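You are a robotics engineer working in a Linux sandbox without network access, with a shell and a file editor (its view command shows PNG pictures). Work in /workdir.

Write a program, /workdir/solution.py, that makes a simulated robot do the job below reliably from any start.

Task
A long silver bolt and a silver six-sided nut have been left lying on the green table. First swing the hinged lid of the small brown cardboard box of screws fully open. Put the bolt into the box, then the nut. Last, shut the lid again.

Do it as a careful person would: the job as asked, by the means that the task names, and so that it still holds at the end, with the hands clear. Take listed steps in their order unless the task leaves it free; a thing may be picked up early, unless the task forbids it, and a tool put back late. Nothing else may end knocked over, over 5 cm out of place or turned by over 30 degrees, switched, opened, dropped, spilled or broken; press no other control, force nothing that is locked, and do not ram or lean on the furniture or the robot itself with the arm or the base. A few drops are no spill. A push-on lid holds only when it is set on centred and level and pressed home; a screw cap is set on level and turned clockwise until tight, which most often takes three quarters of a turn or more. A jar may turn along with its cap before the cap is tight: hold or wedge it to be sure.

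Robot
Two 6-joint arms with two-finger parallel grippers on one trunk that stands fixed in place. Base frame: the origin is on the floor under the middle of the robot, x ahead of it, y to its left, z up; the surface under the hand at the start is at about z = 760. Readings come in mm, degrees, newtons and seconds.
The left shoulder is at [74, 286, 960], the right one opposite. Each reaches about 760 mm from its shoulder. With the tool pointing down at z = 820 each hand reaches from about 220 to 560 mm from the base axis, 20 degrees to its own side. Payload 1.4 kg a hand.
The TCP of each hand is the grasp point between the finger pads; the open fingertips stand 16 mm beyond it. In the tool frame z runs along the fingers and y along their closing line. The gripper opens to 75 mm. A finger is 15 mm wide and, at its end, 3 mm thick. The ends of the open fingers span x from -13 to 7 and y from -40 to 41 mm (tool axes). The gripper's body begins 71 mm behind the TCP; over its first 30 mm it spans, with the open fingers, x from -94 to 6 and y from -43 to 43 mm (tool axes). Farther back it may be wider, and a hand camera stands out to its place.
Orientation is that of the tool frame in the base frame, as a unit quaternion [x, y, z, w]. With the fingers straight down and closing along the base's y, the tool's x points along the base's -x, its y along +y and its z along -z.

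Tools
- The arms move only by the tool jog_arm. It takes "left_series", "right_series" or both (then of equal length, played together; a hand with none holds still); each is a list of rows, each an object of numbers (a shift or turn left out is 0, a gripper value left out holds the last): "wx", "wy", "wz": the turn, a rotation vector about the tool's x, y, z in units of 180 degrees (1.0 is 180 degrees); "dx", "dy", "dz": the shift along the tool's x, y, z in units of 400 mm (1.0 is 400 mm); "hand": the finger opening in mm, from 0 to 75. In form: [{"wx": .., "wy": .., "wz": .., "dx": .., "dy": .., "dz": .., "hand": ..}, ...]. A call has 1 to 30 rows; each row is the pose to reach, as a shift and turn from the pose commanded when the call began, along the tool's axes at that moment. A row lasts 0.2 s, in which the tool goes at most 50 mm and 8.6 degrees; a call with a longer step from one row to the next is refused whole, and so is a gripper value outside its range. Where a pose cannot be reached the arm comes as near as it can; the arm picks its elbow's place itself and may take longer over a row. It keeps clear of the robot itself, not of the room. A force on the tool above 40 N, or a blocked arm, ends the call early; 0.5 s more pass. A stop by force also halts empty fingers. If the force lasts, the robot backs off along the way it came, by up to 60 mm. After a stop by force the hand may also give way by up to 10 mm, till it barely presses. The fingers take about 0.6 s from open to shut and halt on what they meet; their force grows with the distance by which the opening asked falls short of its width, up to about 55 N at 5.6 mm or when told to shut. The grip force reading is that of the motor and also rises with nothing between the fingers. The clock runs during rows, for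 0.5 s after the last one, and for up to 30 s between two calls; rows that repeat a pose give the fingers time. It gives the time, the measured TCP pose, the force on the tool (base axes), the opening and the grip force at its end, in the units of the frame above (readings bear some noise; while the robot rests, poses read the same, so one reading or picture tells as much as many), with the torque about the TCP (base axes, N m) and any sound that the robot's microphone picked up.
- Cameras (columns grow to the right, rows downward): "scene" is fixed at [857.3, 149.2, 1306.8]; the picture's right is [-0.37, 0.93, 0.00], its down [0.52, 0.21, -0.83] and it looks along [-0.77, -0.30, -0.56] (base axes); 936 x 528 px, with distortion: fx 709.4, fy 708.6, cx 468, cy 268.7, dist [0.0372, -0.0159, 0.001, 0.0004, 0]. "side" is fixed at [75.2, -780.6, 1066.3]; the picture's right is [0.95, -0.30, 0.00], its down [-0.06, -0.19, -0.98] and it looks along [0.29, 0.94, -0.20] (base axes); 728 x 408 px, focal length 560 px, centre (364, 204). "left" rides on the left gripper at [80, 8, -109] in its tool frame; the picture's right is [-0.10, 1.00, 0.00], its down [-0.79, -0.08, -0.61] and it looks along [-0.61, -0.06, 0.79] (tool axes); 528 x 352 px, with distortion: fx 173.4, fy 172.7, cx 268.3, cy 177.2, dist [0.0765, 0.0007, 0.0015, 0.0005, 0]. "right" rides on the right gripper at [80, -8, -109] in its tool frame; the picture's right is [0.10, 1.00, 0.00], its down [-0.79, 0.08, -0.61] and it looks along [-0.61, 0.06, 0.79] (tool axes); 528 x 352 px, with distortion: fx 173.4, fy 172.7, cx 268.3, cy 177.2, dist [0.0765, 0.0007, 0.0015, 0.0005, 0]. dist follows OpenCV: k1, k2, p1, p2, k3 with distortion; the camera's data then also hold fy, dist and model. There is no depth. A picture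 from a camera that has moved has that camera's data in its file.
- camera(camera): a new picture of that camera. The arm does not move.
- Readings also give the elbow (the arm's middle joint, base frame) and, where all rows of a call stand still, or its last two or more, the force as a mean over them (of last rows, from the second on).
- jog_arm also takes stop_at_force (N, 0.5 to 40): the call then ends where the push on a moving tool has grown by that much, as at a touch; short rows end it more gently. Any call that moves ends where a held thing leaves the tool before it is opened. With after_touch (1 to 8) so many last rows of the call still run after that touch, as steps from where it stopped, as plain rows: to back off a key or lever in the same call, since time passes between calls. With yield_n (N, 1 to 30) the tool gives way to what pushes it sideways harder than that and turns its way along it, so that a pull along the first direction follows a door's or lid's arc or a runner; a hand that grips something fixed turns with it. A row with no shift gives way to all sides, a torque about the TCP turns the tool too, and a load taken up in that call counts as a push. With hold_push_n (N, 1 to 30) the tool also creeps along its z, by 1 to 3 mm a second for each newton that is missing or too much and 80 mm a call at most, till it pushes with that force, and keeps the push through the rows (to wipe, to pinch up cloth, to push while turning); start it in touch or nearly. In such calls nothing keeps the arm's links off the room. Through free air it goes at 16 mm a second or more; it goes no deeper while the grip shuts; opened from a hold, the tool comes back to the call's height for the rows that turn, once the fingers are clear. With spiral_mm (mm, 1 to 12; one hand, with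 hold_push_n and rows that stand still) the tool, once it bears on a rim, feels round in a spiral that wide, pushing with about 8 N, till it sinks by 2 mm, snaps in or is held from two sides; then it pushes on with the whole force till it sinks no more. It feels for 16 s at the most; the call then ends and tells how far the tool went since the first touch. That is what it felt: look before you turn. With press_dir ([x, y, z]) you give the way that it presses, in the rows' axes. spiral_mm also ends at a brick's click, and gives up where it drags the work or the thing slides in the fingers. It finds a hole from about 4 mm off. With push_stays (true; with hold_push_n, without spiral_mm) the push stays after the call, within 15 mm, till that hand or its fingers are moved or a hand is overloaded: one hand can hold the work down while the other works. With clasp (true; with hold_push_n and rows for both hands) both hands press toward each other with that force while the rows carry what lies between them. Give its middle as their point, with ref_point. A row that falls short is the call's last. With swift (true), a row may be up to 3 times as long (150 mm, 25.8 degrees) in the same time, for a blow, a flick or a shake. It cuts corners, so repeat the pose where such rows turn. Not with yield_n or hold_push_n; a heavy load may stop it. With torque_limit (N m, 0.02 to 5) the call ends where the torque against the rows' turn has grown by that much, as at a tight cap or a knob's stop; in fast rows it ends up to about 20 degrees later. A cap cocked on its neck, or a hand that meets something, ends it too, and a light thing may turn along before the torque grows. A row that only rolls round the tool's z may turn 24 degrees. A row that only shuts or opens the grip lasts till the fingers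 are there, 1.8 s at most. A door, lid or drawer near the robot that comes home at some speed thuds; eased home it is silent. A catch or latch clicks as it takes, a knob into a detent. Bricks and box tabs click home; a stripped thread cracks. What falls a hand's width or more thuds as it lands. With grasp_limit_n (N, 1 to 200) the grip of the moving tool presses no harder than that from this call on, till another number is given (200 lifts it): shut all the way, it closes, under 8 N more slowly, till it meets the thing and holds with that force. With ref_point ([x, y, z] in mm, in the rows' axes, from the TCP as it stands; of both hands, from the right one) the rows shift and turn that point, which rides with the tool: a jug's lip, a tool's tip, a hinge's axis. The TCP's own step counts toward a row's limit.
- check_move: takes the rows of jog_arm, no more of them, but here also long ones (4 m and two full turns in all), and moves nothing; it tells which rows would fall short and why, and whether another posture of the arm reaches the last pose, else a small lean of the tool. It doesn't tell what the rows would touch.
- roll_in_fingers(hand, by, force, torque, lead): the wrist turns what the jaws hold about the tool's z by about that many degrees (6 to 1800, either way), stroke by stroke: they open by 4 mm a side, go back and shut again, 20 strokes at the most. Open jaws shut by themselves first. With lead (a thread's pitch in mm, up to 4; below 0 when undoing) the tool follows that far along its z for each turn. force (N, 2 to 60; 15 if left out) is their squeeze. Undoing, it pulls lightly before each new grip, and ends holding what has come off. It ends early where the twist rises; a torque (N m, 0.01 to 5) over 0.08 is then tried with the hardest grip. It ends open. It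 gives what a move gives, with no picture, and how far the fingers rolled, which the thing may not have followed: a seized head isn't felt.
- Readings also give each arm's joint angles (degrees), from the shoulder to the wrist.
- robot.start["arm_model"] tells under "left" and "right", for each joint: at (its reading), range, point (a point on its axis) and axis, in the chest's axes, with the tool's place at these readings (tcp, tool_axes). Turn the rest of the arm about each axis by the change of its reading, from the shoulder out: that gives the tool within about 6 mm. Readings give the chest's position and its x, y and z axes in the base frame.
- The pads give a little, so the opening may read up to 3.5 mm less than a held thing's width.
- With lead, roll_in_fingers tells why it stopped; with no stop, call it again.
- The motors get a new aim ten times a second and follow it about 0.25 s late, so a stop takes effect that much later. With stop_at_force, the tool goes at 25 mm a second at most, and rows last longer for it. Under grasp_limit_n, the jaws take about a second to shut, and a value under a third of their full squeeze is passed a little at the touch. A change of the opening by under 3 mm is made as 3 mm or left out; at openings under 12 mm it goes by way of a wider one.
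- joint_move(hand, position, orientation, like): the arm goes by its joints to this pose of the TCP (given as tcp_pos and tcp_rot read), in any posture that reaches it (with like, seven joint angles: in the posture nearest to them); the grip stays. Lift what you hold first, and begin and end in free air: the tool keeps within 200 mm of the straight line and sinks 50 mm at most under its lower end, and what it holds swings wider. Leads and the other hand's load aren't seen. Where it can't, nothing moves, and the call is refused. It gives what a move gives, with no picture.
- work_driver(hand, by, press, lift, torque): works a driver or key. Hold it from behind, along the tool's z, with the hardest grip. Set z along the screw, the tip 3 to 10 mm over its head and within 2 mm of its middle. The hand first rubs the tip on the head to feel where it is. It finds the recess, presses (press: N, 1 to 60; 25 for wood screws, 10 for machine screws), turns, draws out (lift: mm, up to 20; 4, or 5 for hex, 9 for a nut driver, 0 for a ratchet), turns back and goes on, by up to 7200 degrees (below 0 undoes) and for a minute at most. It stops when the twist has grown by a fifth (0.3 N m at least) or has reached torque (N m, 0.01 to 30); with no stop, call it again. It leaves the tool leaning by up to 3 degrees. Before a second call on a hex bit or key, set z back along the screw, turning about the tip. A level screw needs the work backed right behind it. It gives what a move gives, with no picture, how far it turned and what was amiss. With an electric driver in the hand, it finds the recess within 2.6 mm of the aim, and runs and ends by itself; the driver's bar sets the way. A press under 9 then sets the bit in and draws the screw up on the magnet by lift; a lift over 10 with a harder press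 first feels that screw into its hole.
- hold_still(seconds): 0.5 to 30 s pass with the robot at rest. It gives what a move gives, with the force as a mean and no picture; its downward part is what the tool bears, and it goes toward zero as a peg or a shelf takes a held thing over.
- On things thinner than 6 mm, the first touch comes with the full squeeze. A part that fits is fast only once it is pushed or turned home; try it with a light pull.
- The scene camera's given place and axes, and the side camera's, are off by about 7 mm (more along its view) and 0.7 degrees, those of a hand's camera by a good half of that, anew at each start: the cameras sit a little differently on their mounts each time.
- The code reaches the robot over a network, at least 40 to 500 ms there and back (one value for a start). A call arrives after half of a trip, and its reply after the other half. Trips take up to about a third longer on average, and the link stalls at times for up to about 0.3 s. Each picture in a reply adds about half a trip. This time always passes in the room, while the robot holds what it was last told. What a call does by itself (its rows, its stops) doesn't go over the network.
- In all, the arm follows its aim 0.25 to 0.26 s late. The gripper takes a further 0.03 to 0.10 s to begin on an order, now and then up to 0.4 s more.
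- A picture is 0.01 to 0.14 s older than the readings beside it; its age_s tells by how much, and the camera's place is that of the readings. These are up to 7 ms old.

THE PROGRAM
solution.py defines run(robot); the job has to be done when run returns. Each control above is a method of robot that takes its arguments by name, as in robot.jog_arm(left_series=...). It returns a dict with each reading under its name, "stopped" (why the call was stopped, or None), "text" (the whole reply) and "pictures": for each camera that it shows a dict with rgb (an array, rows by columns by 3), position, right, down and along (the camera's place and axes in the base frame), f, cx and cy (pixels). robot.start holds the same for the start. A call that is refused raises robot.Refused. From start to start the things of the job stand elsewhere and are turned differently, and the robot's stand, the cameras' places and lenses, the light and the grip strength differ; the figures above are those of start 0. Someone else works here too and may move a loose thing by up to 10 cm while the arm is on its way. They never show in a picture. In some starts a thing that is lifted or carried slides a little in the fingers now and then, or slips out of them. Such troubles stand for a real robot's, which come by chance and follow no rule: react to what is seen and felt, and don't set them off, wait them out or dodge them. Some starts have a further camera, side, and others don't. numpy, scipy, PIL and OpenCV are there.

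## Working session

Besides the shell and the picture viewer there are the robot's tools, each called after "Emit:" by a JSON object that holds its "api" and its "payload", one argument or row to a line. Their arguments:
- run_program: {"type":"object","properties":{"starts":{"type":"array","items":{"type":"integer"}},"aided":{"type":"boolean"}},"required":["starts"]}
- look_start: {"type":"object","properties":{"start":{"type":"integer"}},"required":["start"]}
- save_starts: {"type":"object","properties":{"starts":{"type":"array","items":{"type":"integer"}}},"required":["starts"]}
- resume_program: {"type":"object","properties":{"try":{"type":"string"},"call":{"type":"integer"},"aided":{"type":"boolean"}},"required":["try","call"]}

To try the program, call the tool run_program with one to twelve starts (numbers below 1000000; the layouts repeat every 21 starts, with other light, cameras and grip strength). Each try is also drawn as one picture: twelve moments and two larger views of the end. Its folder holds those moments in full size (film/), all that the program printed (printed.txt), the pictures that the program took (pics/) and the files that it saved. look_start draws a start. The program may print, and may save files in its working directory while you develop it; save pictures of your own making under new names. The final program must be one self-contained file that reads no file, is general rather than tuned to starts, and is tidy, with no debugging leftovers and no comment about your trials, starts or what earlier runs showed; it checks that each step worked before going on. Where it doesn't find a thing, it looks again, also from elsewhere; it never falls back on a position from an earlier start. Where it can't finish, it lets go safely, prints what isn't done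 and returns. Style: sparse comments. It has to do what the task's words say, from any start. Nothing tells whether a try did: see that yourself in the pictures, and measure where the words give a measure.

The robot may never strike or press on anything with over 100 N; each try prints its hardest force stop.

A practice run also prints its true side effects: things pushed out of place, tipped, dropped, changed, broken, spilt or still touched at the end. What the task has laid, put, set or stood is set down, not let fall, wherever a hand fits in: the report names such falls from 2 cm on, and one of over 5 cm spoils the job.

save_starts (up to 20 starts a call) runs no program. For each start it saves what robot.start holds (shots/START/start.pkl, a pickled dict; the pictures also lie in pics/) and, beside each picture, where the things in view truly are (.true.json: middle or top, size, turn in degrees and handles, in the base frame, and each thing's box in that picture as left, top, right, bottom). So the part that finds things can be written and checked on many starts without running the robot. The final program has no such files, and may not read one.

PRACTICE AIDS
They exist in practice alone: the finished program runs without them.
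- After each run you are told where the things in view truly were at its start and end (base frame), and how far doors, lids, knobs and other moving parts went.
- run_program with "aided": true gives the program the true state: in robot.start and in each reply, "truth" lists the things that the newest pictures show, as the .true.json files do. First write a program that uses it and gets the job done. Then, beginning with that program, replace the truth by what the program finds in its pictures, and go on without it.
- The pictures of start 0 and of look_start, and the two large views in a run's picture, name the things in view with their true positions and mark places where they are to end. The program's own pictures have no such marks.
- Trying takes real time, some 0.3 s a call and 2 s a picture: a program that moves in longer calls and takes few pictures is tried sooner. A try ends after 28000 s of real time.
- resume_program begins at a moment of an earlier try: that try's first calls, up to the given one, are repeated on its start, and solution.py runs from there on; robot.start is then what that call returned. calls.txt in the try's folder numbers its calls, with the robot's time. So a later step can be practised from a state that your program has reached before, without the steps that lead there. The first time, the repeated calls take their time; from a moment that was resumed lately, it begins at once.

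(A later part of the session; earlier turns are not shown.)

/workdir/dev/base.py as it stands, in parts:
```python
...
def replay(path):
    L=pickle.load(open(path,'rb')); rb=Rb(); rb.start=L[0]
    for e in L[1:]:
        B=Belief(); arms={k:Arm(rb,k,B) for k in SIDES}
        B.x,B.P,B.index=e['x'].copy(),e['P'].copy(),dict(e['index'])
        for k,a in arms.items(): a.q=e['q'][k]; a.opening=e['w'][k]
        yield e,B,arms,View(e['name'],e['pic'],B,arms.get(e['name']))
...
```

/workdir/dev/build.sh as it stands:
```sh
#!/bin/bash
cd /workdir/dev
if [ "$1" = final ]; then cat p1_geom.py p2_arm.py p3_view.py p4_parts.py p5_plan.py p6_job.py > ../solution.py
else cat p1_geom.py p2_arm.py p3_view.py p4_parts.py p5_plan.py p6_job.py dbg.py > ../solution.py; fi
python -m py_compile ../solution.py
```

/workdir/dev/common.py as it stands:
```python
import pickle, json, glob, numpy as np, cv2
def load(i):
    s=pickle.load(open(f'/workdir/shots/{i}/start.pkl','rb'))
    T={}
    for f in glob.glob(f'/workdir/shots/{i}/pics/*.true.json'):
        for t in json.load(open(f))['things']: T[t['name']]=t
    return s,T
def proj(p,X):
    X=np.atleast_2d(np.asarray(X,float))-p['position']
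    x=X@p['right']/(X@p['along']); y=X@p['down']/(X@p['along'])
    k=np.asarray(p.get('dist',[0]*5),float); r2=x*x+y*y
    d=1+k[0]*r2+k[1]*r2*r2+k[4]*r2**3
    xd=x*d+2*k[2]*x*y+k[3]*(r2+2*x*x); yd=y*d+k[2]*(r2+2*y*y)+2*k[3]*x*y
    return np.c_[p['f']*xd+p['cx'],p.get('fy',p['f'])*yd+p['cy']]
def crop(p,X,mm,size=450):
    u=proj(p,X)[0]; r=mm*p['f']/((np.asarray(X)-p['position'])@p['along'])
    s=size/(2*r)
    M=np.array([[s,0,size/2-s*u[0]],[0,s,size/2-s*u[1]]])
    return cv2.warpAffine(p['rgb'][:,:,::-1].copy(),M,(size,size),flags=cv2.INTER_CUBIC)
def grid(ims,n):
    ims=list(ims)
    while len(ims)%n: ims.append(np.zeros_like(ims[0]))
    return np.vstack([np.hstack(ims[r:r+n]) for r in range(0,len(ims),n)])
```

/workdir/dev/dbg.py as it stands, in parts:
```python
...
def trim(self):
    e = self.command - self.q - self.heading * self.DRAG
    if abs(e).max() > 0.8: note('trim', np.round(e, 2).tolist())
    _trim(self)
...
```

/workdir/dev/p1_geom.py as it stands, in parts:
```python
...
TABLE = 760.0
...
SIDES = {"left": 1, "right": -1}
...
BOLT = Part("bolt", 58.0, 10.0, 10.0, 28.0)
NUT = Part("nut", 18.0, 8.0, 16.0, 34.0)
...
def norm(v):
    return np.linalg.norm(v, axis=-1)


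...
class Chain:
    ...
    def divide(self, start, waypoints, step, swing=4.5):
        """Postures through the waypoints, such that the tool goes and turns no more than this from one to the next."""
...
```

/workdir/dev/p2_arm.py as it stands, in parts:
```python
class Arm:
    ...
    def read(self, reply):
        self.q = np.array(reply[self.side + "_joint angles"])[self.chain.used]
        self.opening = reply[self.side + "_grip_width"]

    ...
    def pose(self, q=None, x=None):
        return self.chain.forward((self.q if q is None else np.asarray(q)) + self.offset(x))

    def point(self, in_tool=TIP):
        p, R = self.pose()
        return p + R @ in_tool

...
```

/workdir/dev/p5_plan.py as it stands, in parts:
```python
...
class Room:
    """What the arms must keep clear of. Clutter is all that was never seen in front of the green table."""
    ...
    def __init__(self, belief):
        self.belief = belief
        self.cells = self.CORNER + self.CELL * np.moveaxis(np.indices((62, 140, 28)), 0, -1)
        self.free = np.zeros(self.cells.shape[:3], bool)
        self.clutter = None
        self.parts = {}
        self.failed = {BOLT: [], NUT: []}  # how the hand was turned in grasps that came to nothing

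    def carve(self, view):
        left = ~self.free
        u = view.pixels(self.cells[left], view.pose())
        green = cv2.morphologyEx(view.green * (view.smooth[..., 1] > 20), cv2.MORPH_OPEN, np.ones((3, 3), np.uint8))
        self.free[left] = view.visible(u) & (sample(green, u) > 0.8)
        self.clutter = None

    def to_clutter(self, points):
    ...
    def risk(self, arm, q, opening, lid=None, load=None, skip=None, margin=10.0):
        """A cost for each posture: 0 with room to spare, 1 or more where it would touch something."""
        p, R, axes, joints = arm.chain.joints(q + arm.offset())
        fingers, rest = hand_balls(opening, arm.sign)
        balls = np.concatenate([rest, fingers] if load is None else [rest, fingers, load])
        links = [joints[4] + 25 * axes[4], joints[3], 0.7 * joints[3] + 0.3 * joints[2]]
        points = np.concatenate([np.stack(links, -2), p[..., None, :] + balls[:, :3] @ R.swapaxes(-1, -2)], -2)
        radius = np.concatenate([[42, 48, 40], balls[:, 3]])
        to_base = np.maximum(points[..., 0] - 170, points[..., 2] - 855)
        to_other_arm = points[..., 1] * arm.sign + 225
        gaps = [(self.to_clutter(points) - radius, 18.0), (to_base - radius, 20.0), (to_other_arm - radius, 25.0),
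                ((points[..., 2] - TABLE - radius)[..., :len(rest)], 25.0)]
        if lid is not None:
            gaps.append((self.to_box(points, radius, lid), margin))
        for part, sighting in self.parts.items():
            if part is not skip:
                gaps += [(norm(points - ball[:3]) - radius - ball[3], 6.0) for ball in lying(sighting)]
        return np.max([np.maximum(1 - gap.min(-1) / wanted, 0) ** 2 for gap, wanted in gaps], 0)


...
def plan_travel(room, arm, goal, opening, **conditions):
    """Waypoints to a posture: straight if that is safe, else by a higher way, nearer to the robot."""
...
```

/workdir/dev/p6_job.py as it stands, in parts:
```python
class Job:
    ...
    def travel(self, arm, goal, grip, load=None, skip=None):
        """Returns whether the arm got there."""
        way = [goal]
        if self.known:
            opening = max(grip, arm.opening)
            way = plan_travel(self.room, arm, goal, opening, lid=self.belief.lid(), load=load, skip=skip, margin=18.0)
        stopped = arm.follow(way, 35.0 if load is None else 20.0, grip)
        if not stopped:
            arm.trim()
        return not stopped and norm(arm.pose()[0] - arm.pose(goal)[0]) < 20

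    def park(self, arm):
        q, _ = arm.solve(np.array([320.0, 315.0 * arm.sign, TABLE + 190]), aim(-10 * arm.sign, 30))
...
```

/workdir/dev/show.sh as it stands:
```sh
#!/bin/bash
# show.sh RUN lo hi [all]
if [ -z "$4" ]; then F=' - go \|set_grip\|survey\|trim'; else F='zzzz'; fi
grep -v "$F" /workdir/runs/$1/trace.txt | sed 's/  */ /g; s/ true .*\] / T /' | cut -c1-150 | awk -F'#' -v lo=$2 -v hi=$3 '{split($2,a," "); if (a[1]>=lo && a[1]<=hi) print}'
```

```bash
cd /workdir/dev; python - <<'E'
import pickle,numpy as np
C=pickle.load(open('/workdir/runs/015_start117/calls.pkl','rb'))
n,k,r=C[66]
print(len(k['left_series']))
print(r['text'][:1500])
print({a:b for a,b in C[65][2].items() if 'left' in a})
L=pickle.load(open('/workdir/runs/015_start117/log.pkl','rb'))
import json
print(L[0]['arm_model']['left'])
E
./show.sh 015_start117 5 40 all | head -60; cat base.py
```

```text
14
t: 127.3
left_tcp_pos: [263.3, 263.6, 941.5]
left_tcp_rot: [-0.018, 0.962, -0.06, 0.267]
left_contact_force: [3.5, 0.7, 3.6]
left_ft_torque: [-0.03, 0.07, -0.08]
left_grip_width: 28.3
left_grip_force: 0.0
left_joint angles: [5.9, -35.9, 0.0, 140.9, 43.4, 87.0, 8.9]
left_elbow: [-74.2, 314.0, 1174.0]
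left hand out of reach, approached as far as the arm can: row 4 (row 4: the arm would meet the robot's body; short by 24.0 mm and 3.0 degrees)
right_tcp_pos: [307.9, -322.1, 965.6]
right_tcp_rot: [-0.088, 0.965, 0.026, 0.247]
right_contact_force: [1.4, 0.2, 1.0]
right_ft_torque: [-0.09, -0.05, -0.02]
right_grip_width: 74.9
right_grip_force: 0.2
right_joint angles: [-8.3, -21.4, 0.0, 126.8, 47.2, 80.8, -16.5]
right_elbow: [-15.0, -288.9, 1206.0]
left joints allow a turn about the tool's z of: [0.0, -120.0]
chest position: [0.1, 0.1, 960.0]
chest axes: [[1.0, 0.0, 0.0], [0.0, 1.0, 0.0], [0.0, 0.0, 1.0]]
{}
{'at': [43.91, 16.79, 0.0, 80.1, 82.86, 90.35, 43.79], 'range': [[-148.0, 173.0], [-88.0, 118.0], [0.0, 0.0], [2.0, 175.0], [-88.0, 88.0], [2.0, 178.0], [-118.0, 118.0]], 'point': [[60.0, 300.0, -40.9], [74.4, 286.1, 0.0], [74.4, 286.1, 0.0], [129.3, 233.2, 252.7], [309.7, 59.5, 282.9], [338.4, 31.9, 209.1], [310.2, 59.4, 173.6]], 'axis': [[0.0, 0.0, -1.0], [0.6936, 0.7204, 0.0], [0.0, 0.0, 0.0], [0.6936, 0.7204, 0.0], [0.6936, 0.7204, 0.0], [0.7204, -0.6936, 0.0044], [-0.0074, -0.0013, 1.0]], 'slides': [False, False, False, False, False, False, False], 'tcp': [267.2, 59.6, 42.3], 'tool_axes': [[-1.0, 0.0022, -0.0074], [0.0022, 1.0, 0.0013], [0.0074, 0.0013, -1.0]]}
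 5.8 #6 - look scene side right left = [scene,side,right,left] box [376.9 -46.8 0.2] lid 0.6 T -0.0 (4.2s)
 5.8 #6 - take_stock [scene,side,right,left] = None bolt[439.7 108.6] yaw -150 w2.0 nut[ 450.1 -126. ] yaw 11 w2.3 
 5.8 #6 < survey = None 
 5.8 #6 - grasp_for_box bolt = Move(12.5 left yaw 30 pitch 30 roll -21 end [442.5 109.5 763. ]) 
 5.8 #6 - grasp_for_box nut = None (1.6s)
 5.8 #6 - grasp_for_shift nut = Move(7.4 right yaw -79 pitch 15 roll 15 end [ 450.1 -126. 763.2]) 
 5.8 #6 > pick nut .
 5.8 #6 - grasp_for_shift nut = Move(7.4 right yaw -79 pitch 15 roll 15 end [ 450.1 -126. 763.2]) 
 20.0 #7 - travel right [ 25.1 24.1 108.7 36.5 107.8 99. ] 34.00 = True 
 20.0 #9 - look right scene = [right,scene] box [377.8 -45.9 0.3] lid 0.4 T -0.0 
 20.0 #9 - find_near right nut[ 450.1 -126. ] yaw 11 w2.3 = nut[ 447.4 -124.8] yaw 11 w1.0 
 23.0 #10 - go [ 441. -126.6 787.2] . [ 3. 0. 16.] = None err [-0.6 -0.8 -1.2] w 34.3 
 23.0 #11 - find_near right nut[ 447.4 -124.8] yaw 11 w1.0 = nut[ 448.9 -123.9] yaw 10 w1.0 
 25.6 #13 - go [ 447.3 -124.4 769.2] . [ 3. 0. 16.] = None err [ 1.2 -0.8 0.5] w 34.3 
 25.6 #14 - find_near right nut[ 448.9 -123.9] yaw 10 w1.0 = nut[ 451.2 -125.1] yaw 10 cut w0.3 
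 27.4 #15 - go [ 448.9 -123.9 758.2] . [ 3. 0. 16.] = None err [-0.3 0.2 7.4] w 34.3 
 29.1 #16 - set_grip 0 = None w 0.0 
 31.0 #17 - go [ 440.9 -126.2 793.2] . [ 3. 0. 16.] = None err [ 0.2 -0. -2. ] w 0.0 
 31.0 #17 > let_go 
 32.5 #18 - set_grip 10.00 = None w 10.1 
 33.7 #19 - go [ 441.3 -127.6 820. ] . = None err [4. 2.8 1.9] w 10.1 
 33.7 #19 < let_go = None 
 33.7 #19 < pick = None 
 33.7 #19 > survey 
 39.2 #20 - travel right [ -7.8 -20.4 126.1 47. 81.4 -16.8] 75.00 = True 
 39.2 #24 - look scene side right left = [scene,side,right,left] box [378.3 -46. 0.2] lid 0.4 T -0.0 (4.6s)
 39.2 #24 - take_stock [scene,side,right,left] = None bolt[440.9 109.4] yaw -150 w2.0 nut[ 467. -122.9] yaw -29 w1.3 
 39.2 #24 < survey = None 
 39.2 #24 - grasp_for_box nut = None (1.5s)
 39.2 #24 - grasp_for_shift nut = Move(10.0 right yaw 91 pitch 30 roll -14 end [ 467. -122.9 763.2]) 
 39.2 #24 > pick nut .
 39.2 #24 - grasp_for_shift nut = Move(10.0 right yaw 91 pitch 30 roll -14 end [ 467. -122.9 763.2]) 
 52.8 #25 - travel right [ 19.8 24.2 112.6 18.7 68.5 -62.9] 34.00 = True 
 52.8 #27 - look right scene = [right,scene] box [379.2 -45.4 0.4] lid 0.7 T -0.0 
 52.8 #27 - find_near right nut[ 467. -122.9] yaw -29 w1.3 = nut[ 468.1 -125.3] yaw -29 w1.0 
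 55.6 #28 - go [ 462.3 -124.6 787.2] . [ 4.5 0. 16. ] = None err [-0.7 0.1 -1.5] w 34.1 
 55.6 #29 - find_near right nut[ 468.1 -125.3] yaw -29 w1.0 = nut[ 470.9 -125.6] yaw 29 w1.0 
 57.1 #30 - go [ 469.4 -125.4 769.2] . [ 4.5 0. 16. ] = None err [-1.3 -0.6 -0.4] w 34.1 
 57.1 #31 - find_near right nut[ 470.9 -125.6] yaw 29 w1.0 = nut[ 470.4 -126. ] yaw 25 w1.0 
 58.8 #32 - go [ 470.4 -126. 758.2] . [ 4.5 0. 16. ] = None err [-1.5 0.8 7.4] w 34.1 
 60.4 #33 - set_grip 0 = None w 15.4 
 62.3 #34 - go [ 463.1 -125.1 793.2] . [ 4.5 0. 16. ] = None err [-1.4 0.1 -1.5] w 15.4 
 62.3 #34 < pick = Move(10.0 right yaw 91 pitch 30 roll -14 end [ 467. -122.9 763.2]) 
 62.3 #34 > put_aside nut Move(10.0 right yaw 91 pitch 30 roll -14 end [ 467. -122.9 763.2])
 64.7 #35 - travel right [ 12.1 4.5 136. 20.2 67.8 -44.8] 0 = True 
 64.7 #35 > set_down nut Move(0.5 right yaw 60 pitch 30 roll 0 end [ 340.1 -195.6 761.2])
 65.6 #36 - go [ 340.1 -195.6 821.2] . [ 4.5 0. 16. ] = None err [0.8 0.3 0.7] w 15.1 
 68.3 #37 - go [ 340.1 -195.6 761.2] . [ 4.5 0. 16. ] = None err [-0.5 0.1 -0.4] w 15.1 
 69.8 #38 - set_grip 23.10 = None w 23.3 
 72.5 #39 - go [ 340.1 -195.6 821.2] . [ 4.5 0. 16. ] = None err [-0.5 0.8 1.2] w 23.3 
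 72.5 #39 < set_down = True 
 72.5 #39 > let_go 
 72.5 #39 < let_go = None 
 72.5 #39 < put_aside = None 
 72.5 #39 > survey 
 75.8 #40 - travel right [ -8. -20.3 126. 47.7 81. -16.8] 75.00 = True 
from common import *
import time,os
for f in('p1_geom','p2_arm','p3_view','p4_parts','p5_plan'):
    if os.path.exists('/workdir/dev/'+f+'.py'): exec(open('/workdir/dev/'+f+'.py').read())
np.set_printoptions(precision=1,suppress=True,linewidth=200)
class Rb: pass
def setup(i):
    s,T=load(i); rb=Rb(); rb.start=s
    B=Belief(); B.add('box',[1,1,1]); B.add('lid',[1]); arms={k:Arm(rb,k,B) for k in SIDES}
    V={k:View(k,p,B,arms.get(k)) for k,p in s['pictures'].items()}
    for k in SIDES: fit_fingers(V[k])
    search_box(V['scene'],range(-180,180,15),[0]); [fit_box(V[k]) for k in('side','left','right')]
    return s,T,B,arms,V
def replay(path):
    L=pickle.load(open(path,'rb')); rb=Rb(); rb.start=L[0]
    for e in L[1:]:
        B=Belief(); arms={k:Arm(rb,k,B) for k in SIDES}
        B.x,B.P,B.index=e['x'].copy(),e['P'].copy(),dict(e['index'])
        for k,a in arms.items(): a.q=e['q'][k]; a.opening=e['w'][k]
        yield e,B,arms,View(e['name'],e['pic'],B,arms.get(e['name']))
def heightmap(room,T={}):
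    room.to_clutter(np.zeros((1,3)))
    h=((room.clutter<0)*np.arange(1,41)).max(-1)*8
    im=cv2.applyColorMap((h).clip(0,255).astype(np.uint8),cv2.COLORMAP_JET); im[h==0]=0; im[room.free[:,:,0]&(h==0)]=(40,70,40)
    for n in('box of screws','spare nut','spare bolt','thickness gauge','small steel-top scale'):
        if n in T and 'centre' in T[n]: c=((np.array(T[n]['centre'])-room.CORNER)/8).round().astype(int); im[c[0],c[1]]=255
    return cv2.resize(im[::-1,::-1],None,fx=4,fy=4,interpolation=0)
```

```bash
cd /workdir/dev; ./show.sh 015_start113 28 52 all | grep -v 'survey' | cut -c1-170; echo; ./show.sh 015_start116 64 100 all | grep -v 'survey'
```

```text
 46.1 #30 - look scene side right left = [scene,side,right,left] box [423.3 49.4 0.4] lid 115.7 T 116.0 (4.8s)
 46.1 #30 - take_stock [scene,side,right,left] = None bolt[485.4 166.4] yaw 68 w1.6 nut[312.3 1.4] yaw 27 w3.8 
 46.1 #30 - grasp_for_box bolt = Move(8.8 left yaw -112 pitch 15 roll 23 end [485.8 167.8 763. ]) 
 46.1 #30 > pick bolt .
 46.1 #30 - grasp_for_box bolt = Move(8.8 left yaw -112 pitch 15 roll 23 end [485.8 167.8 763. ]) 
 58.2 #31 - travel left [ 16.4 19.8 118.5 17. 74.3 -90. ] 28.00 = True 
 58.2 #33 - look left scene = [left,scene] box [423.2 49.6 0.4] lid 116.0 T 116.0 
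 58.2 #33 - find_near left bolt[485.4 166.4] yaw 68 w1.6 = bolt[484.9 167.5] yaw 67 w1.0 
 60.8 #34 - go [475.5 171.9 787. ] . [ 3. 0. 16.] = None err [0.2 0.1 0.5] w 28.1 
 60.8 #35 - find_near left bolt[484.9 167.5] yaw 67 w1.0 = bolt[485.4 169.5] yaw 67 w1.0 
 62.5 #36 - go [483.4 171.6 769. ] . [ 3. 0. 16.] = None err [ 0.7 -0.4 0.8] w 28.1 
 62.5 #37 - find_near left bolt[485.4 169.5] yaw 67 w1.0 = bolt[485.9 169.1] yaw 67 w1.0 
 64.0 #38 - go [486.3 170.5 758. ] . [ 3. 0. 16.] = None err [-0.9 0.4 5.2] w 28.1 
 65.5 #39 - set_grip 0 = None w 6.5 
 67.0 #40 STOPPED stopped in row 3 (left hand): the held thing left the tool; the commanded pose is now the measured one
 67.0 #40 - go [474. 174.2 793. ] . [ 3. 0. 16.] = stopped in row 3 (left hand): the held thing left the tool; the commanded pose is now the measured 
 67.0 #40 > let_go 
 68.5 #41 - set_grip 10.00 = None w 10.1 
 70.0 #42 - go [483.5 170. 820. ] . = None err [-1.6 0.6 -2.6] w 10.1 
 70.0 #42 < let_go = None 
 70.0 #42 < pick = None 
 75.1 #43 - travel left [ -7. -21.8 127.1 44.6 81.7 -16.2] 75.00 = True 
 75.1 #47 - look scene side right left = [scene,side,right,left] box [423.5 49.7 0.5] lid 115.8 T 116.0 (5.3s)
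 75.1 #47 - take_stock [scene,side,right,left] = None nut[312.5 1.7] yaw 27 w3.8 bolt[507.4 160.2] yaw 86 w1.1 
 75.1 #47 - grasp_for_box bolt = Move(9.0 left yaw 86 pitch 0 roll -24 end [507. 154.2 762. ]) 
 75.1 #47 > pick bolt .
 75.1 #47 - grasp_for_box bolt = Move(9.0 left yaw 86 pitch 0 roll -24 end [507. 154.2 762. ]) 
 88.4 #48 - travel left [ 14.7 23.6 115.1 16.8 94.7 98.6] 28.00 = True 
 88.4 #50 - look left scene = [left,scene] box [424.1 49.6 0.3] lid 115.9 T 116.0 
 88.4 #50 - find_near left bolt[507.4 160.2] yaw 86 w1.1 = bolt[507.8 163.6] yaw 86 w1.0 
 92.0 #52 - go [496.7 158.5 786. ] . [ 1.5 0. 16. ] = None err [0.2 0.1 0.1] w 28.1 

114.5 #65 - look right scene = [right,scene] box [481.2 6.1 0.4] lid 114.0 T 114.9 
114.5 #65 - find_near right nut[ 553.5 -105.8] yaw 29 w2.2 = nut[ 551.6 -105.1] yaw -28 w1.0 
120.0 #69 - go [ 544.7 -105.3 786.2] . [ 1.5 0. 16. ] = None err [ 0.5 0.4 -1. ] w 33.9 
120.0 #70 - find_near right nut[ 551.6 -105.1] yaw -28 w1.0 = nut[ 555.6 -103.5] yaw -30 w1.0 
123.8 #74 - go [ 553.9 -103.5 768.2] . [ 1.5 0. 16. ] = None err [-3.9 -1.6 -3. ] w 33.9 
123.8 #75 - find_near right nut[ 555.6 -103.5] yaw -30 w1.0 = nut[ 554.8 -103.4] yaw -6 cut w0.3 
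125.2 #76 - go [ 555.6 -103.5 757.2] . [ 1.5 0. 16. ] = None err [-4.9 -0.5 8.3] w 34.3 
126.7 #77 - set_grip 0 = None w 0.0 
128.1 #78 - go [ 547. -103.8 792.2] . [ 1.5 0. 16. ] = None err [-7.2 -2.9 -9.9] w 0.0 
128.1 #78 > let_go 
129.4 #79 - set_grip 10.00 = None w 10.1 
130.7 #80 - go [ 539.8 -106.7 820. ] . = None err [-2.8 0.4 -3.2] w 10.1 
130.7 #80 < let_go = None 
130.7 #80 < pick = None 
136.0 #81 - travel right [ -8. -20. 125.8 48.2 81.1 -15.1] 75.00 = True 
136.0 #85 - look scene side right left = [scene,side,right,left] box [481.4 6.3 0.3] lid 113.9 T 114.9 (5.7s)
136.0 #85 - take_stock [scene,side,right,left] = None nut[ 563.4 -103.3] yaw -27 w1.8 
136.0 #85 - grasp_for_box nut = Move(8.9 right yaw -87 pitch 0 roll 16 end [ 563.4 -103.3 762.2]) 
136.0 #85 > pick nut .
136.0 #85 - grasp_for_box nut = Move(8.9 right yaw -87 pitch 0 roll 16 end [ 563.4 -103.3 762.2]) 
150.4 #86 trim [-0.26, 0.01, -1.2, -0.02, -0.25, -0.23]
150.4 #86 - travel right [ 16.7 45.9 76.8 46.4 93.9 104.2] 34.00 = True 
150.4 #88 - look right scene = [right,scene] box [482.2 6.6 0.5] lid 113.9 T 114.9 
150.4 #88 - find_near right nut[ 563.4 -103.3] yaw -27 w1.8 = nut[ 560.7 -102.6] yaw -25 w1.0 
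154.1 #90 - go [ 553.9 -103.2 786.2] . [ 1.5 0. 16. ] = None err [ 0.6 0. -1.2] w 33.9 
154.1 #91 - find_near right nut[ 560.7 -102.6] yaw -25 w1.0 = nut[ 563.3 -101.5] yaw -25 w1.0 
157.1 #94 - go [ 561.6 -101.6 768.2] . [ 1.5 0. 16. ] = None err [-0.4 0.9 -0.9] w 33.9 
157.1 #95 - find_near right nut[ 563.3 -101.5] yaw -25 w1.0 = nut[ 564.5 -101. ] yaw -28 w1.0 
158.6 #96 - go [ 564.5 -101. 757.2] . [ 1.5 0. 16. ] = None err [4.2 1.9 8.5] w 33.9 
160.0 #97 - set_grip 0 = None w 15.2 
161.9 #98 - go [ 555.9 -101.7 792.2] . [ 1.5 0. 16. ] = None err [-0.8 -1.3 -3.4] w 15.2 
161.9 #98 < pick = Move(8.9 right yaw -85 pitch 0 roll 16 end [ 563.4 -103.3 762.2]) 
161.9 #98 > carry_to_box nut Move(8.9 right yaw -85 pitch 0 roll 16 end [ 563.4 -103.3 762.2])
172.2 #100 - travel right [ 37. 63.2 39.3 74.3 94.4 -53. ] 0 = True 
```

```bash
cd /workdir/dev; python - <<'E'
s=open('p5_plan.py').read()
s=s.replace("""        self.failed = {BOLT: [], NUT: []}  # how the hand was turned in grasps that came to nothing
""","""        self.failed = {BOLT: [], NUT: []}  # how the hand was turned in grasps that came to nothing
        self.blocked = {side: [] for side in SIDES}  # postures at which an arm got no farther
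""")
s=s.replace("""        to_other_arm = points[..., 1] * arm.sign + 225
        gaps = [(self.to_clutter(points) - radius, 18.0), (to_base - radius, 20.0), (to_other_arm - radius, 25.0),
                ((points[..., 2] - TABLE - radius)[..., :len(rest)], 25.0)]
""","""        to_shoulders = norm((points - arm.chain.point[1])[..., ::2]) - 58
        to_other_arm = points[..., 1] * arm.sign + 225
        gaps = [(self.to_clutter(points) - radius, 18.0), (to_base - radius, 20.0), (to_shoulders - radius, 25.0),
                (to_other_arm - radius, 25.0), ((points[..., 2] - TABLE - radius)[..., :len(rest)], 25.0)]
        gaps += [(norm(q - posture)[..., None], 20.0) for posture in self.blocked[arm.side]]
""")
open('p5_plan.py','w').write(s)
s=open('p6_job.py').read()
s=s.replace("""        if not stopped:
            arm.trim()
        return not""","""        if not stopped:
            arm.trim()
        elif load is None or arm.opening > 5:
            self.room.blocked[arm.side].append(arm.q)
        return not""")
open('p6_job.py','w').write(s)
E
cat > /tmp/w1.py <<'E'
import sys; sys.path.insert(0,'/workdir/dev')
from base import *
R=list(replay('/workdir/runs/015_start117/log.pkl'))
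ev=[r for r in R if r[0]['tag']<=66]
e,B,arms,v=ev[-1]
room=Room(B)
for e_,B_,a_,v_ in ev:
    if e_['tag']<=6 or e_['tag']>=62: room.carve(v_)
arm=arms['left']
print(arm.q, arm.chain.point[1])
print('risk at fail',room.risk(arm,np.array([5.9,-35.9,140.9,43.4,87.0,8.9]),28))
print('risk at park',room.risk(arm,arm.q,75))
goal=np.array([20.6,15.5,127.5,0,94.4,45.6])
way=plan_travel(room,arm,goal,75,lid=114.0,margin=18.0)
for q in way: print(q,arm.pose(q)[0])
print(np.round(room.risk(arm,arm.chain.divide(arm.q,way,25.0),75,lid=114.0,margin=18.0),2).tolist())
E
python /tmp/w1.py
```

```text
[ -7.5 -23.1 127.7  45.9  79.8 -12. ] [ 74.6 286.2 960. ]
risk at fail 1.6374056783106976
risk at park 0.0
[ 20.6  15.5 127.5   0.   94.4  45.6] [433.5 136.1 837.5]
[0.0, 0.0, 0.0, 0.0, 0.0, 0.0, 0.0, 0.04, 0.32, 0.59, 0.83]
```

```bash
cd /workdir; ls shots | wc -l; for d in shots/*; do ls $d/pics 2>/dev/null | grep -c side.png; done | sort | uniq -c; for d in runs/015*; do grep -c 'look scene side' $d/trace.txt; done | tr '\n' ' '; cd dev; cat >> dbg.py <<'E'
NO_SIDE = True
if NO_SIDE:
    _run2 = run
    def run(robot):
        robot.start['pictures'].pop('side', None)
        _run2(robot)
E
./build.sh
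```

```text
40
     40 1
5 5 6 5 6 5 6 12 5 5 5 5 
```

Emit:
{"api": "run_program", "payload": {
  "starts": [117,132,134,137,138,142],
  "aided": true
}}

```text
start 117: the program ran to its end; ended at 458 s after 255 calls; force stops 0; side effects: none; picture: runs/016_start117/film.png
truly, at the start (base frame, mm): screw box lid middle [379.0, -50.0, 811.0], turned to -0.0 degrees (shut 0.0, open 115.0); spare bolt middle [443.0, 107.0, 769.0], turned -153.0 degrees; box of screws top [380.0, -50.0, 761.0], turned -90.0 degrees; spare nut middle [452.0, -131.0, 764.0], turned 129.0 degrees; box of screws middle [380.0, -50.0, 785.0], turned -90.0 degrees; gauge zero key middle [519.0, -250.0, 921.0], slid to -0.0 (shut 0.0, open 2.0); orange gauge lifter middle [538.0, -225.0, 828.0], slid to -0.0 (shut 0.0, open 20.0); small steel-top scale tare button middle [514.0, -130.0, 779.0], slid to -0.0 (shut 0.0, open 2.0); thickness gauge middle [575.0, -250.0, 855.0], turned -90.0 degrees; small steel-top scale middle [600.0, -75.0, 769.0], turned -90.0 degrees
truly, at the end (base frame, mm): screw box lid middle [379.0, -49.0, 811.0], turned to -0.0 degrees (shut 0.0, open 115.0); spare bolt middle [379.0, -40.0, 770.0], turned 88.0 degrees; box of screws top [380.0, -49.0, 761.0], turned -90.0 degrees; spare nut middle [380.0, -84.0, 769.0], turned -30.0 degrees; gauge zero key middle [519.0, -250.0, 921.0], slid to -0.0 (shut 0.0, open 2.0); orange gauge lifter middle [538.0, -225.0, 828.0], slid to -0.0 (shut 0.0, open 20.0); lot card middle [535.0, 410.0, 760.0], turned -97.0 degrees; thickness gauge middle [575.0, -250.0, 855.0], turned -90.0 degrees; box of screws middle [380.0, -49.0, 785.0], turned -90.0 degrees; small steel-top scale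 tare button middle [514.0, -130.0, 779.0], slid to -0.0 (shut 0.0, open 2.0); insulating tape strip middle [502.0, 515.0, 763.0], turned -90.0 degrees; tape liner plate middle [513.0, 538.0, 761.0], turned -90.0 degrees; insulating tape strip middle [502.0, 561.0, 763.0], turned -90.0 degrees; blue tester clamp middle [614.0, -461.0, 816.0], turned to 61.9 degrees (shut 0.0, open 62.0); ink pad middle [664.0, 420.0, 767.0], turned -90.0 degrees; cell tray middle [655.0, 175.0, 766.0], turned -90.0 degrees
truly, parts that move: screw box lid turns from 0 (shut) to 115 (open) degrees: -0 at the start, -0 to 117.3 on the way, -0 at the end; gauge zero key slides from 0 (shut) to 2 (open) mm: -0 at the start, -0 to -0 on the way, -0 at the end; orange gauge lifter slides from 0 (shut) to 20 (open) mm: -0 at the start, -0 to -0 on the way, -0 at the end; small steel-top scale tare button slides from 0 (shut) to 2 (open) mm: -0 at the start, -0 to -0 on the way, -0 at the end; blue tester clamp turns from 0 (shut) to 62 (open) degrees: 61.9 at the start, 61.9 to 61.9 on the way, 61.9 at the end; cell tabs turns from 0 (shut) to 20 (open) degrees: -0 at the start, -0 to -0 on the way, -0 at the end; cell tabs turns from 0 (shut) to 20 (open) degrees: -0 at the start, -0 to -0 on the way, -0 at the end; cell tabs turns from 0 (shut) to 20 (open) degrees: -0 at the start, -0 to -0 on the way, -0 at the end
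Done: the bolt and the nut are in the box, and its lid is shut.

start 132: the program ran to its end; ended at 235 s after 124 calls; force stops 0; side effects: none; picture: runs/016_start132/film.png
truly, at the start (base frame, mm): screw box lid middle [429.0, 0.0, 811.0], turned to -0.0 degrees (shut 0.0, open 115.0); spare bolt middle [511.0, 43.0, 769.0], turned -77.0 degrees; spare nut middle [467.0, -284.0, 764.0], turned -41.0 degrees; box of screws middle [430.0, 0.0, 785.0], turned -90.0 degrees; gauge zero key middle [569.0, -200.0, 921.0], slid to -0.0 (shut 0.0, open 2.0); orange gauge lifter middle [588.0, -175.0, 828.0], slid to -0.0 (shut 0.0, open 20.0); small steel-top scale tare button middle [564.0, -80.0, 779.0], slid to -0.0 (shut 0.0, open 2.0); thickness gauge middle [625.0, -200.0, 855.0], turned -90.0 degrees; small steel-top scale middle [650.0, -25.0, 769.0], turned -90.0 degrees
truly, at the end (base frame, mm): screw box lid middle [429.0, 0.0, 811.0], turned to -0.0 degrees (shut 0.0, open 115.0); spare bolt middle [430.0, 10.0, 770.0], turned -91.0 degrees; spare nut middle [429.0, -34.0, 770.0], turned -30.0 degrees; gauge zero key middle [569.0, -200.0, 921.0], slid to -0.0 (shut 0.0, open 2.0); orange gauge lifter middle [588.0, -175.0, 828.0], slid to -0.0 (shut 0.0, open 20.0); thickness gauge middle [625.0, -200.0, 855.0], turned -90.0 degrees; lot card middle [585.0, 460.0, 760.0], turned -97.0 degrees; box of screws middle [430.0, 0.0, 785.0], turned -90.0 degrees; blue tester clamp middle [664.0, -411.0, 816.0], turned to 61.9 degrees (shut 0.0, open 62.0); small steel-top scale tare button middle [564.0, -80.0, 779.0], slid to -0.0 (shut 0.0, open 2.0); insulating tape strip middle [552.0, 565.0, 763.0], turned -90.0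 degrees; tester power switch middle [687.0, -328.0, 801.0], turned to 22.0 degrees (shut -22.0, open 22.0); tape liner plate middle [563.0, 588.0, 761.0], turned -90.0 degrees; insulating tape strip middle [552.0, 611.0, 763.0], turned -90.0 degrees; cell tray middle [705.0, 225.0, 766.0], turned -90.0 degrees
truly, parts that move: screw box lid turns from 0 (shut) to 115 (open) degrees: -0 at the start, -0 to 114.8 on the way, -0 at the end; gauge zero key slides from 0 (shut) to 2 (open) mm: -0 at the start, -0 to -0 on the way, -0 at the end; orange gauge lifter slides from 0 (shut) to 20 (open) mm: -0 at the start, -0 to -0 on the way, -0 at the end; small steel-top scale tare button slides from 0 (shut) to 2 (open) mm: -0 at the start, -0 to -0 on the way, -0 at the end; blue tester clamp turns from 0 (shut) to 62 (open) degrees: 61.9 at the start, 61.9 to 61.9 on the way, 61.9 at the end; tester power switch turns from -22 (shut) to 22 (open) degrees: 22 at the start, 22 to 22 on the way, 22 at the end; cell tabs turns from 0 (shut) to 20 (open) degrees: -0 at the start, -0 to -0 on the way, -0 at the end; cell tabs turns from 0 (shut) to 20 (open) degrees: -0 at the start, -0 to -0 on the way, -0 at the end
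Done: the bolt and the nut are in the box, and its lid is shut.

start 134: the program ran to its end; ended at 219 s after 119 calls; force stops 0; side effects: none; picture: runs/016_start134/film.png
truly, at the start (base frame, mm): screw box lid middle [429.0, 50.0, 811.0], turned to -0.0 degrees (shut 0.0, open 115.0); spare bolt middle [495.0, 170.0, 769.0], turned 61.0 degrees; box of screws top [430.0, 50.0, 761.0], turned -90.0 degrees; spare nut middle [318.0, 3.0, 764.0], turned 146.0 degrees; box of screws middle [430.0, 50.0, 785.0], turned -90.0 degrees; gauge zero key middle [569.0, -150.0, 921.0], slid to -0.0 (shut 0.0, open 2.0); orange gauge lifter middle [588.0, -125.0, 828.0], slid to -0.0 (shut 0.0, open 20.0); small steel-top scale tare button middle [564.0, -30.0, 779.0], slid to -0.0 (shut 0.0, open 2.0); thickness gauge middle [625.0, -150.0, 855.0], turned -90.0 degrees
truly, at the end (base frame, mm): screw box lid middle [429.0, 50.0, 811.0], turned to -0.0 degrees (shut 0.0, open 115.0); spare bolt middle [426.0, 63.0, 769.0], turned -94.0 degrees; box of screws top [430.0, 50.0, 761.0], turned -90.0 degrees; spare nut middle [429.0, 16.0, 768.0], turned 149.0 degrees; gauge zero key middle [569.0, -150.0, 921.0], slid to -0.0 (shut 0.0, open 2.0); box of screws middle [430.0, 50.0, 785.0], turned -90.0 degrees; orange gauge lifter middle [588.0, -125.0, 828.0], slid to -0.0 (shut 0.0, open 20.0); blue tester clamp middle [664.0, -361.0, 816.0], turned to 61.9 degrees (shut 0.0, open 62.0); thickness gauge middle [625.0, -150.0, 855.0], turned -90.0 degrees; lot card middle [585.0, 510.0, 760.0], turned -97.0 degrees; small steel-top scale tare button middle [564.0, -30.0, 779.0], slid to -0.0 (shut 0.0, open 2.0); insulating tape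 strip middle [552.0, 615.0, 763.0], turned -90.0 degrees; cell tray middle [705.0, 275.0, 766.0], turned -90.0 degrees
truly, parts that move: screw box lid turns from 0 (shut) to 115 (open) degrees: -0 at the start, -0 to 116.8 on the way, -0 at the end; gauge zero key slides from 0 (shut) to 2 (open) mm: -0 at the start, -0 to -0 on the way, -0 at the end; orange gauge lifter slides from 0 (shut) to 20 (open) mm: -0 at the start, -0 to -0 on the way, -0 at the end; small steel-top scale tare button slides from 0 (shut) to 2 (open) mm: -0 at the start, -0 to -0 on the way, -0 at the end; blue tester clamp turns from 0 (shut) to 62 (open) degrees: 61.9 at the start, 61.9 to 61.9 on the way, 61.9 at the end
Done: the bolt and the nut are in the box, and its lid is shut.

start 137: the program ran to its end; ended at 438 s after 272 calls; force stops 1, the hardest at 40 N; side effects: none; picture: runs/016_start137/film.png
truly, at the start (base frame, mm): screw box lid middle [479.0, 0.0, 811.0], turned to -0.0 degrees (shut 0.0, open 115.0); spare bolt middle [492.0, 219.0, 769.0], turned 41.0 degrees; spare nut middle [553.0, -113.0, 764.0], turned -91.0 degrees; box of screws middle [480.0, 0.0, 785.0], turned -90.0 degrees; gauge zero key middle [619.0, -200.0, 921.0], slid to -0.0 (shut 0.0, open 2.0); small steel-top scale tare button middle [614.0, -80.0, 779.0], slid to -0.0 (shut 0.0, open 2.0); orange gauge lifter middle [638.0, -175.0, 828.0], slid to -0.0 (shut 0.0, open 20.0)
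truly, at the end (base frame, mm): screw box lid middle [481.0, 0.0, 811.0], turned to -0.0 degrees (shut 0.0, open 115.0); spare bolt middle [482.0, 12.0, 770.0], turned -89.0 degrees; box of screws top [482.0, 0.0, 761.0], turned -89.0 degrees; spare nut middle [480.0, -37.0, 769.0], turned -94.0 degrees; gauge zero key middle [620.0, -200.0, 921.0], slid to -0.0 (shut 0.0, open 2.0); orange gauge lifter middle [638.0, -175.0, 828.0], slid to -0.0 (shut 0.0, open 20.0); box of screws middle [482.0, 0.0, 785.0], turned -89.0 degrees; lot card middle [635.0, 460.0, 760.0], turned -97.0 degrees; thickness gauge middle [675.0, -200.0, 855.0], turned -90.0 degrees; insulating tape strip middle [602.0, 565.0, 763.0], turned -90.0 degrees; small steel-top scale tare button middle [614.0, -80.0, 779.0], slid to -0.0 (shut 0.0, open 2.0); blue tester clamp middle [714.0, -411.0, 816.0], turned to 61.9 degrees (shut 0.0, open 62.0); tape liner plate middle [613.0, 588.0, 761.0], turned -90.0 degrees
truly, parts that move: screw box lid turns from 0 (shut) to 115 (open) degrees: -0 at the start, -0 to 116.2 on the way, -0 at the end; gauge zero key slides from 0 (shut) to 2 (open) mm: -0 at the start, -0 to -0 on the way, -0 at the end; small steel-top scale tare button slides from 0 (shut) to 2 (open) mm: -0 at the start, -0 to -0 on the way, -0 at the end; orange gauge lifter slides from 0 (shut) to 20 (open) mm: -0 at the start, -0 to -0 on the way, -0 at the end; tester power switch turns from -22 (shut) to 22 (open) degrees: 22 at the start, 22 to 22 on the way, 22 at the end; top pedestal drawer slides from 0 (shut) to 455 (open) mm: 0 at the start, 0 to 0 on the way, 0 at the end; blue tester clamp turns from 0 (shut) to 62 (open) degrees: 61.9 at the start, 61.9 to 61.9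 on the way, 61.9 at the end
Done: the bolt and the nut are in the box, and its lid is shut.

start 138: the program ran to its end; ended at 282 s after 166 calls; force stops 0; side effects: none; picture: runs/016_start138/film.png
truly, at the start (base frame, mm): screw box lid middle [379.0, -50.0, 811.0], turned to -0.0 degrees (shut 0.0, open 115.0); spare bolt middle [443.0, 107.0, 769.0], turned -153.0 degrees; spare nut middle [452.0, -131.0, 764.0], turned 129.0 degrees; box of screws middle [380.0, -50.0, 785.0], turned -90.0 degrees; gauge zero key middle [519.0, -250.0, 921.0], slid to -0.0 (shut 0.0, open 2.0); orange gauge lifter middle [538.0, -225.0, 828.0], slid to -0.0 (shut 0.0, open 20.0); small steel-top scale tare button middle [514.0, -130.0, 779.0], slid to -0.0 (shut 0.0, open 2.0); thickness gauge middle [575.0, -250.0, 855.0], turned -90.0 degrees; small steel-top scale middle [600.0, -75.0, 769.0], turned -90.0 degrees; cell tray middle [655.0, 175.0, 766.0], turned -90.0 degrees; lot card middle [535.0, 410.0, 760.0], turned -97.0 degrees
truly, at the end (base frame, mm): screw box lid middle [433.0, -50.0, 843.0], turned to 115.9 degrees (shut 0.0, open 115.0); spare bolt middle [377.0, -37.0, 770.0], turned 94.0 degrees; box of screws top [380.0, -50.0, 761.0], turned -90.0 degrees; spare nut middle [262.0, -250.0, 764.0], turned 64.0 degrees; gauge zero key middle [519.0, -250.0, 921.0], slid to -0.0 (shut 0.0, open 2.0); orange gauge lifter middle [538.0, -225.0, 828.0], slid to -0.0 (shut 0.0, open 20.0); lot card middle [535.0, 410.0, 760.0], turned -97.0 degrees; M5 socket screw middle [388.0, -84.0, 765.0], turned -14.0 degrees; M5 socket screw middle [372.0, -84.0, 765.0], turned 167.0 degrees; thickness gauge middle [575.0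, -250.0, 855.0], turned -90.0 degrees; M5 socket screw middle [404.0, -83.0, 765.0], turned 166.0 degrees; box of screws middle [380.0, -50.0, 785.0], turned -90.0 degrees; small steel-top scale tare button middle [514.0, -130.0, 779.0], slid to -0.0 (shut 0.0, open 2.0); M5 socket screw middle [356.0, -50.0, 765.0], turned 173.0 degrees; M5 socket screw middle [368.0, -47.0, 765.0], turned -28.0 degrees; insulating tape strip middle [502.0, 515.0, 763.0], turned -90.0 degrees
truly, parts that move: screw box lid turns from 0 (shut) to 115 (open) degrees: -0 at the start, -0 to 115.9 on the way, 115.9 at the end; gauge zero key slides from 0 (shut) to 2 (open) mm: -0 at the start, -0 to -0 on the way, -0 at the end; orange gauge lifter slides from 0 (shut) to 20 (open) mm: -0 at the start, -0 to -0 on the way, -0 at the end; small steel-top scale tare button slides from 0 (shut) to 2 (open) mm: -0 at the start, -0 to -0 on the way, -0 at the end; blue tester clamp turns from 0 (shut) to 62 (open) degrees: 61.9 at the start, 61.9 to 61.9 on the way, 61.9 at the end; tester power switch turns from -22 (shut) to 22 (open) degrees: 22 at the start, 22 to 22 on the way, 22 at the end; cell tabs turns from 0 (shut) to 20 (open) degrees: -0 at the start, -0 to -0 on the way, -0 at the end; cell tabs turns from 0 (shut) to 20 (open) degrees: -0 at the start, -0 to -0 on the way, -0 at the end
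Not done: put in the nut, shut the lid (the nut is not in sight).

start 142: the program ran to its end; ended at 206 s after 101 calls; force stops 0; side effects: none; picture: runs/016_start142/film.png
truly, at the start (base frame, mm): screw box lid middle [479.0, -50.0, 811.0], turned to -0.0 degrees (shut 0.0, open 115.0); spare bolt middle [448.0, 67.0, 769.0], turned -66.0 degrees; spare nut middle [399.0, -212.0, 764.0], turned -152.0 degrees; gauge zero key middle [619.0, -250.0, 921.0], slid to -0.0 (shut 0.0, open 2.0); box of screws middle [480.0, -50.0, 785.0], turned -90.0 degrees; orange gauge lifter middle [638.0, -225.0, 828.0], slid to -0.0 (shut 0.0, open 20.0); small steel-top scale tare button middle [614.0, -130.0, 779.0], slid to -0.0 (shut 0.0, open 2.0); thickness gauge middle [675.0, -250.0, 855.0], turned -90.0 degrees
truly, at the end (base frame, mm): screw box lid middle [479.0, -50.0, 811.0], turned to -0.0 degrees (shut 0.0, open 115.0); spare bolt middle [479.0, -42.0, 770.0], turned -91.0 degrees; spare nut middle [481.0, -83.0, 769.0], turned -148.0 degrees; gauge zero key middle [619.0, -250.0, 921.0], slid to -0.0 (shut 0.0, open 2.0); orange gauge lifter middle [638.0, -225.0, 828.0], slid to -0.0 (shut 0.0, open 20.0); box of screws middle [480.0, -50.0, 785.0], turned -90.0 degrees; lot card middle [635.0, 410.0, 760.0], turned -97.0 degrees; small steel-top scale tare button middle [614.0, -130.0, 779.0], slid to -0.0 (shut 0.0, open 2.0); thickness gauge middle [675.0, -250.0, 855.0], turned -90.0 degrees; insulating tape strip middle [602.0, 515.0, 763.0], turned -90.0 degrees; tape liner plate middle [613.0, 538.0, 761.0], turned -90.0 degrees; insulating tape strip middle [602.0, 561.0, 763.0], turned -90.0 degrees; blue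 tester clamp middle [714.0, -461.0, 816.0], turned to 61.9 degrees (shut 0.0, open 62.0)
truly, parts that move: screw box lid turns from 0 (shut) to 115 (open) degrees: -0 at the start, -0 to 116.4 on the way, -0 at the end; gauge zero key slides from 0 (shut) to 2 (open) mm: -0 at the start, -0 to -0 on the way, -0 at the end; orange gauge lifter slides from 0 (shut) to 20 (open) mm: -0 at the start, -0 to -0 on the way, -0 at the end; small steel-top scale tare button slides from 0 (shut) to 2 (open) mm: -0 at the start, -0 to -0 on the way, -0 at the end; blue tester clamp turns from 0 (shut) to 62 (open) degrees: 61.9 at the start, 61.9 to 61.9 on the way, 61.9 at the end
Done: the bolt and the nut are in the box, and its lid is shut.
```

```bash
cd /workdir/dev; ./show.sh 016_start138 5 140 | grep -v 'look [lr]\|travel.*True\|plan_op' | cut -c1-130 | head -70
```

```text
 5.5 #5 - look scene right left = [scene,right,left] box [382. -47.1 0.5] lid 0.2 T -0.0 (5.0s)
 5.5 #5 - take_stock [scene,right,left] = None bolt[445.8 108.8] yaw -147 w1.2 nut[ 453.9 -128. ] yaw 11 w1.9 
 5.5 #5 - grasp_for_box bolt = None 
 5.5 #5 - grasp_for_shift bolt = None 
 14.5 #7 - take_stock [left] = None bolt[445.8 108.8] yaw -147 w1.2 nut[ 453.9 -128. ] yaw 11 w1.9 
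 14.5 #7 - grasp_for_shift bolt = Move(15.0 left yaw 33 pitch 30 roll -21 end [448.6 109.9 763. ]) 
 14.5 #7 > pick bolt .
 14.5 #7 - grasp_for_shift bolt = Move(15.0 left yaw 33 pitch 30 roll -21 end [448.6 109.9 763. ]) 
 18.4 #10 - find_near left bolt[445.8 108.8] yaw -147 w1.2 = bolt[443.2 102.5] yaw -152 cut w0.3 
 18.4 #10 - grasp_for_shift bolt = Move(18.2 left yaw 28 pitch 30 roll -21 end [446.1 103.3 763. ]) 
 20.8 #13 - find_near left bolt[443.2 102.5] yaw -152 cut w0.3 = bolt[442.8 102.8] yaw -152 cut w0.3 
 24.6 #16 - find_near left bolt[442.8 102.8] yaw -152 cut w0.3 = bolt[436. 99.4] yaw -155 cut w0.3 
 26.5 #18 - find_near left bolt[442.8 102.8] yaw -152 cut w0.3 = bolt[441.1 99.9] yaw -162 cut w0.3 
 31.5 #21 < pick = Move(18.2 left yaw 28 pitch 30 roll -21 end [446.1 103.3 763. ]) 
 31.5 #21 > put_aside bolt Move(18.2 left yaw 28 pitch 30 roll -21 end [446.1 103.3 763. ])
 35.9 #22 > set_down bolt Move(0.5 left yaw -60 pitch 30 roll 0 end [342.3 100.2 761.2])
 43.2 #26 < set_down = True 
 43.2 #26 > let_go 
 43.2 #26 < let_go = None 
 43.2 #26 < put_aside = None 
 46.4 #30 - look scene right left = [scene,right,left] box [382.6 -46.1 0.5] lid 0.1 T -0.0 (5.2s)
 46.4 #30 - take_stock [scene,right,left] = None nut[ 454.5 -127. ] yaw 11 w1.9 bolt[339.3 109.6] yaw 121 w1.9 
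 46.4 #30 - grasp_for_box bolt = Move(1.2 left yaw -59 pitch 0 roll 0 end [336.2 114.7 760. ]) 
 46.4 #30 - grasp_for_box nut = None (1.7s)
 46.4 #30 - grasp_for_shift nut = Move(6.4 right yaw 101 pitch 30 roll -7 end [ 454.5 -127. 762.2]) 
 46.4 #30 > pick nut .
 46.4 #30 - grasp_for_shift nut = Move(6.4 right yaw 101 pitch 30 roll -7 end [ 454.5 -127. 762.2]) 
 61.6 #33 - find_near right nut[ 454.5 -127. ] yaw 11 w1.9 = nut[ 456.2 -126.5] yaw 10 w1.0 
 64.3 #35 - find_near right nut[ 456.2 -126.5] yaw 10 w1.0 = nut[ 456.9 -131.1] yaw 7 w1.0 
 65.7 #37 - find_near right nut[ 456.9 -131.1] yaw 7 w1.0 = nut[ 457.6 -131. ] yaw 8 w1.0 
 70.7 #40 > let_go 
 73.2 #42 < let_go = None 
 73.2 #42 < pick = None 
 78.4 #46 - look scene right left = [scene,right,left] box [383.1 -45.7 0.5] lid 0.0 T -0.0 (5.4s)
 78.4 #46 - take_stock [scene,right,left] = None bolt[339.8 110.2] yaw 121 w2.3 nut[ 459.7 -114.4] yaw 7 w1.5 
 78.4 #46 - grasp_for_box nut = None (1.8s)
 78.4 #46 - grasp_for_shift nut = Move(8.0 right yaw -83 pitch 0 roll 16 end [ 459.7 -114.4 762.2]) 
 78.4 #46 > pick nut .
 78.4 #46 - grasp_for_shift nut = Move(8.0 right yaw -83 pitch 0 roll 16 end [ 459.7 -114.4 762.2]) 
 93.6 #49 - find_near right nut[ 459.7 -114.4] yaw 7 w1.5 = nut[ 458.5 -111.6] yaw 7 w1.0 
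 98.1 #53 - find_near right nut[ 458.5 -111.6] yaw 7 w1.0 = nut[ 459.6 -111.5] yaw 9 w1.0 
 99.4 #55 - find_near right nut[ 459.6 -111.5] yaw 9 w1.0 = nut[ 460.2 -111.6] yaw 6 w1.0 
104.3 #58 > let_go 
106.9 #60 < let_go = None 
106.9 #60 < pick = None 
112.8 #64 - look scene right left = [scene,right,left] box [382.6 -46.1 0.5] lid -0.1 T -0.0 (5.2s)
112.8 #64 - take_stock [scene,right,left] = None bolt[339.3 109.7] yaw 121 w2.3 nut[ 468.3 -112.4] yaw 2 w1.5 
112.8 #64 - grasp_for_box nut = None (1.7s)
112.8 #64 - grasp_for_shift nut = Move(8.5 right yaw 92 pitch 15 roll -8 end [ 468.3 -112.4 762.1]) 
112.8 #64 > pick nut .
112.8 #64 - grasp_for_shift nut = Move(8.5 right yaw 92 pitch 15 roll -8 end [ 468.3 -112.4 762.1]) 
127.1 #67 - find_near right nut[ 468.3 -112.4] yaw 2 w1.5 = nut[ 469.2 -112.2] yaw -2 w1.0 
129.7 #69 - find_near right nut[ 469.2 -112.2] yaw -2 w1.0 = nut[ 470.5 -111.7] yaw -3 w1.0 
131.1 #71 - find_near right nut[ 470.5 -111.7] yaw -3 w1.0 = nut[ 470.4 -113.5] yaw 1 w1.0 
135.6 #74 < pick = Move(8.5 right yaw 88 pitch 15 roll -8 end [ 468.3 -112.4 762.1]) 
135.6 #74 > put_aside nut Move(8.5 right yaw 88 pitch 15 roll -8 end [ 468.3 -112.4 762.1])
137.9 #75 > set_down nut Move(0.5 right yaw 60 pitch 15 roll 0 end [ 344.5 -196.2 761. ])
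145.0 #79 < set_down = True 
145.0 #79 > let_go 
145.0 #79 < let_go = None 
145.0 #79 < put_aside = None 
148.1 #83 - look scene right left = [scene,right,left] box [382.7 -46.1 0.5] lid -0.0 T -0.0 (5.1s)
148.1 #83 - take_stock [scene,right,left] = None bolt[339.4 109.7] yaw 121 w2.1 nut[ 344.5 -196.5] yaw 30 w2.0 
148.1 #83 > lift_lid 
183.7 #103 < lift_lid = None 
188.4 #107 - look scene right left = [scene,right,left] box [384. -45.3 0.7] lid 114.8 T 115.8 (5.7s)
188.4 #107 - take_stock [scene,right,left] = None bolt[340.5 110.4] yaw 121 w2.1 nut[ 346.1 -196. ] yaw 30 w2.3 
188.4 #107 - grasp_for_box bolt = Move(1.2 left yaw -59 pitch 0 roll 0 end [337.4 115.5 760. ]) 
188.4 #107 > pick bolt .
188.4 #107 - grasp_for_box bolt = Move(1.2 left yaw -59 pitch 0 roll 0 end [337.4 115.5 760. ]) 
```

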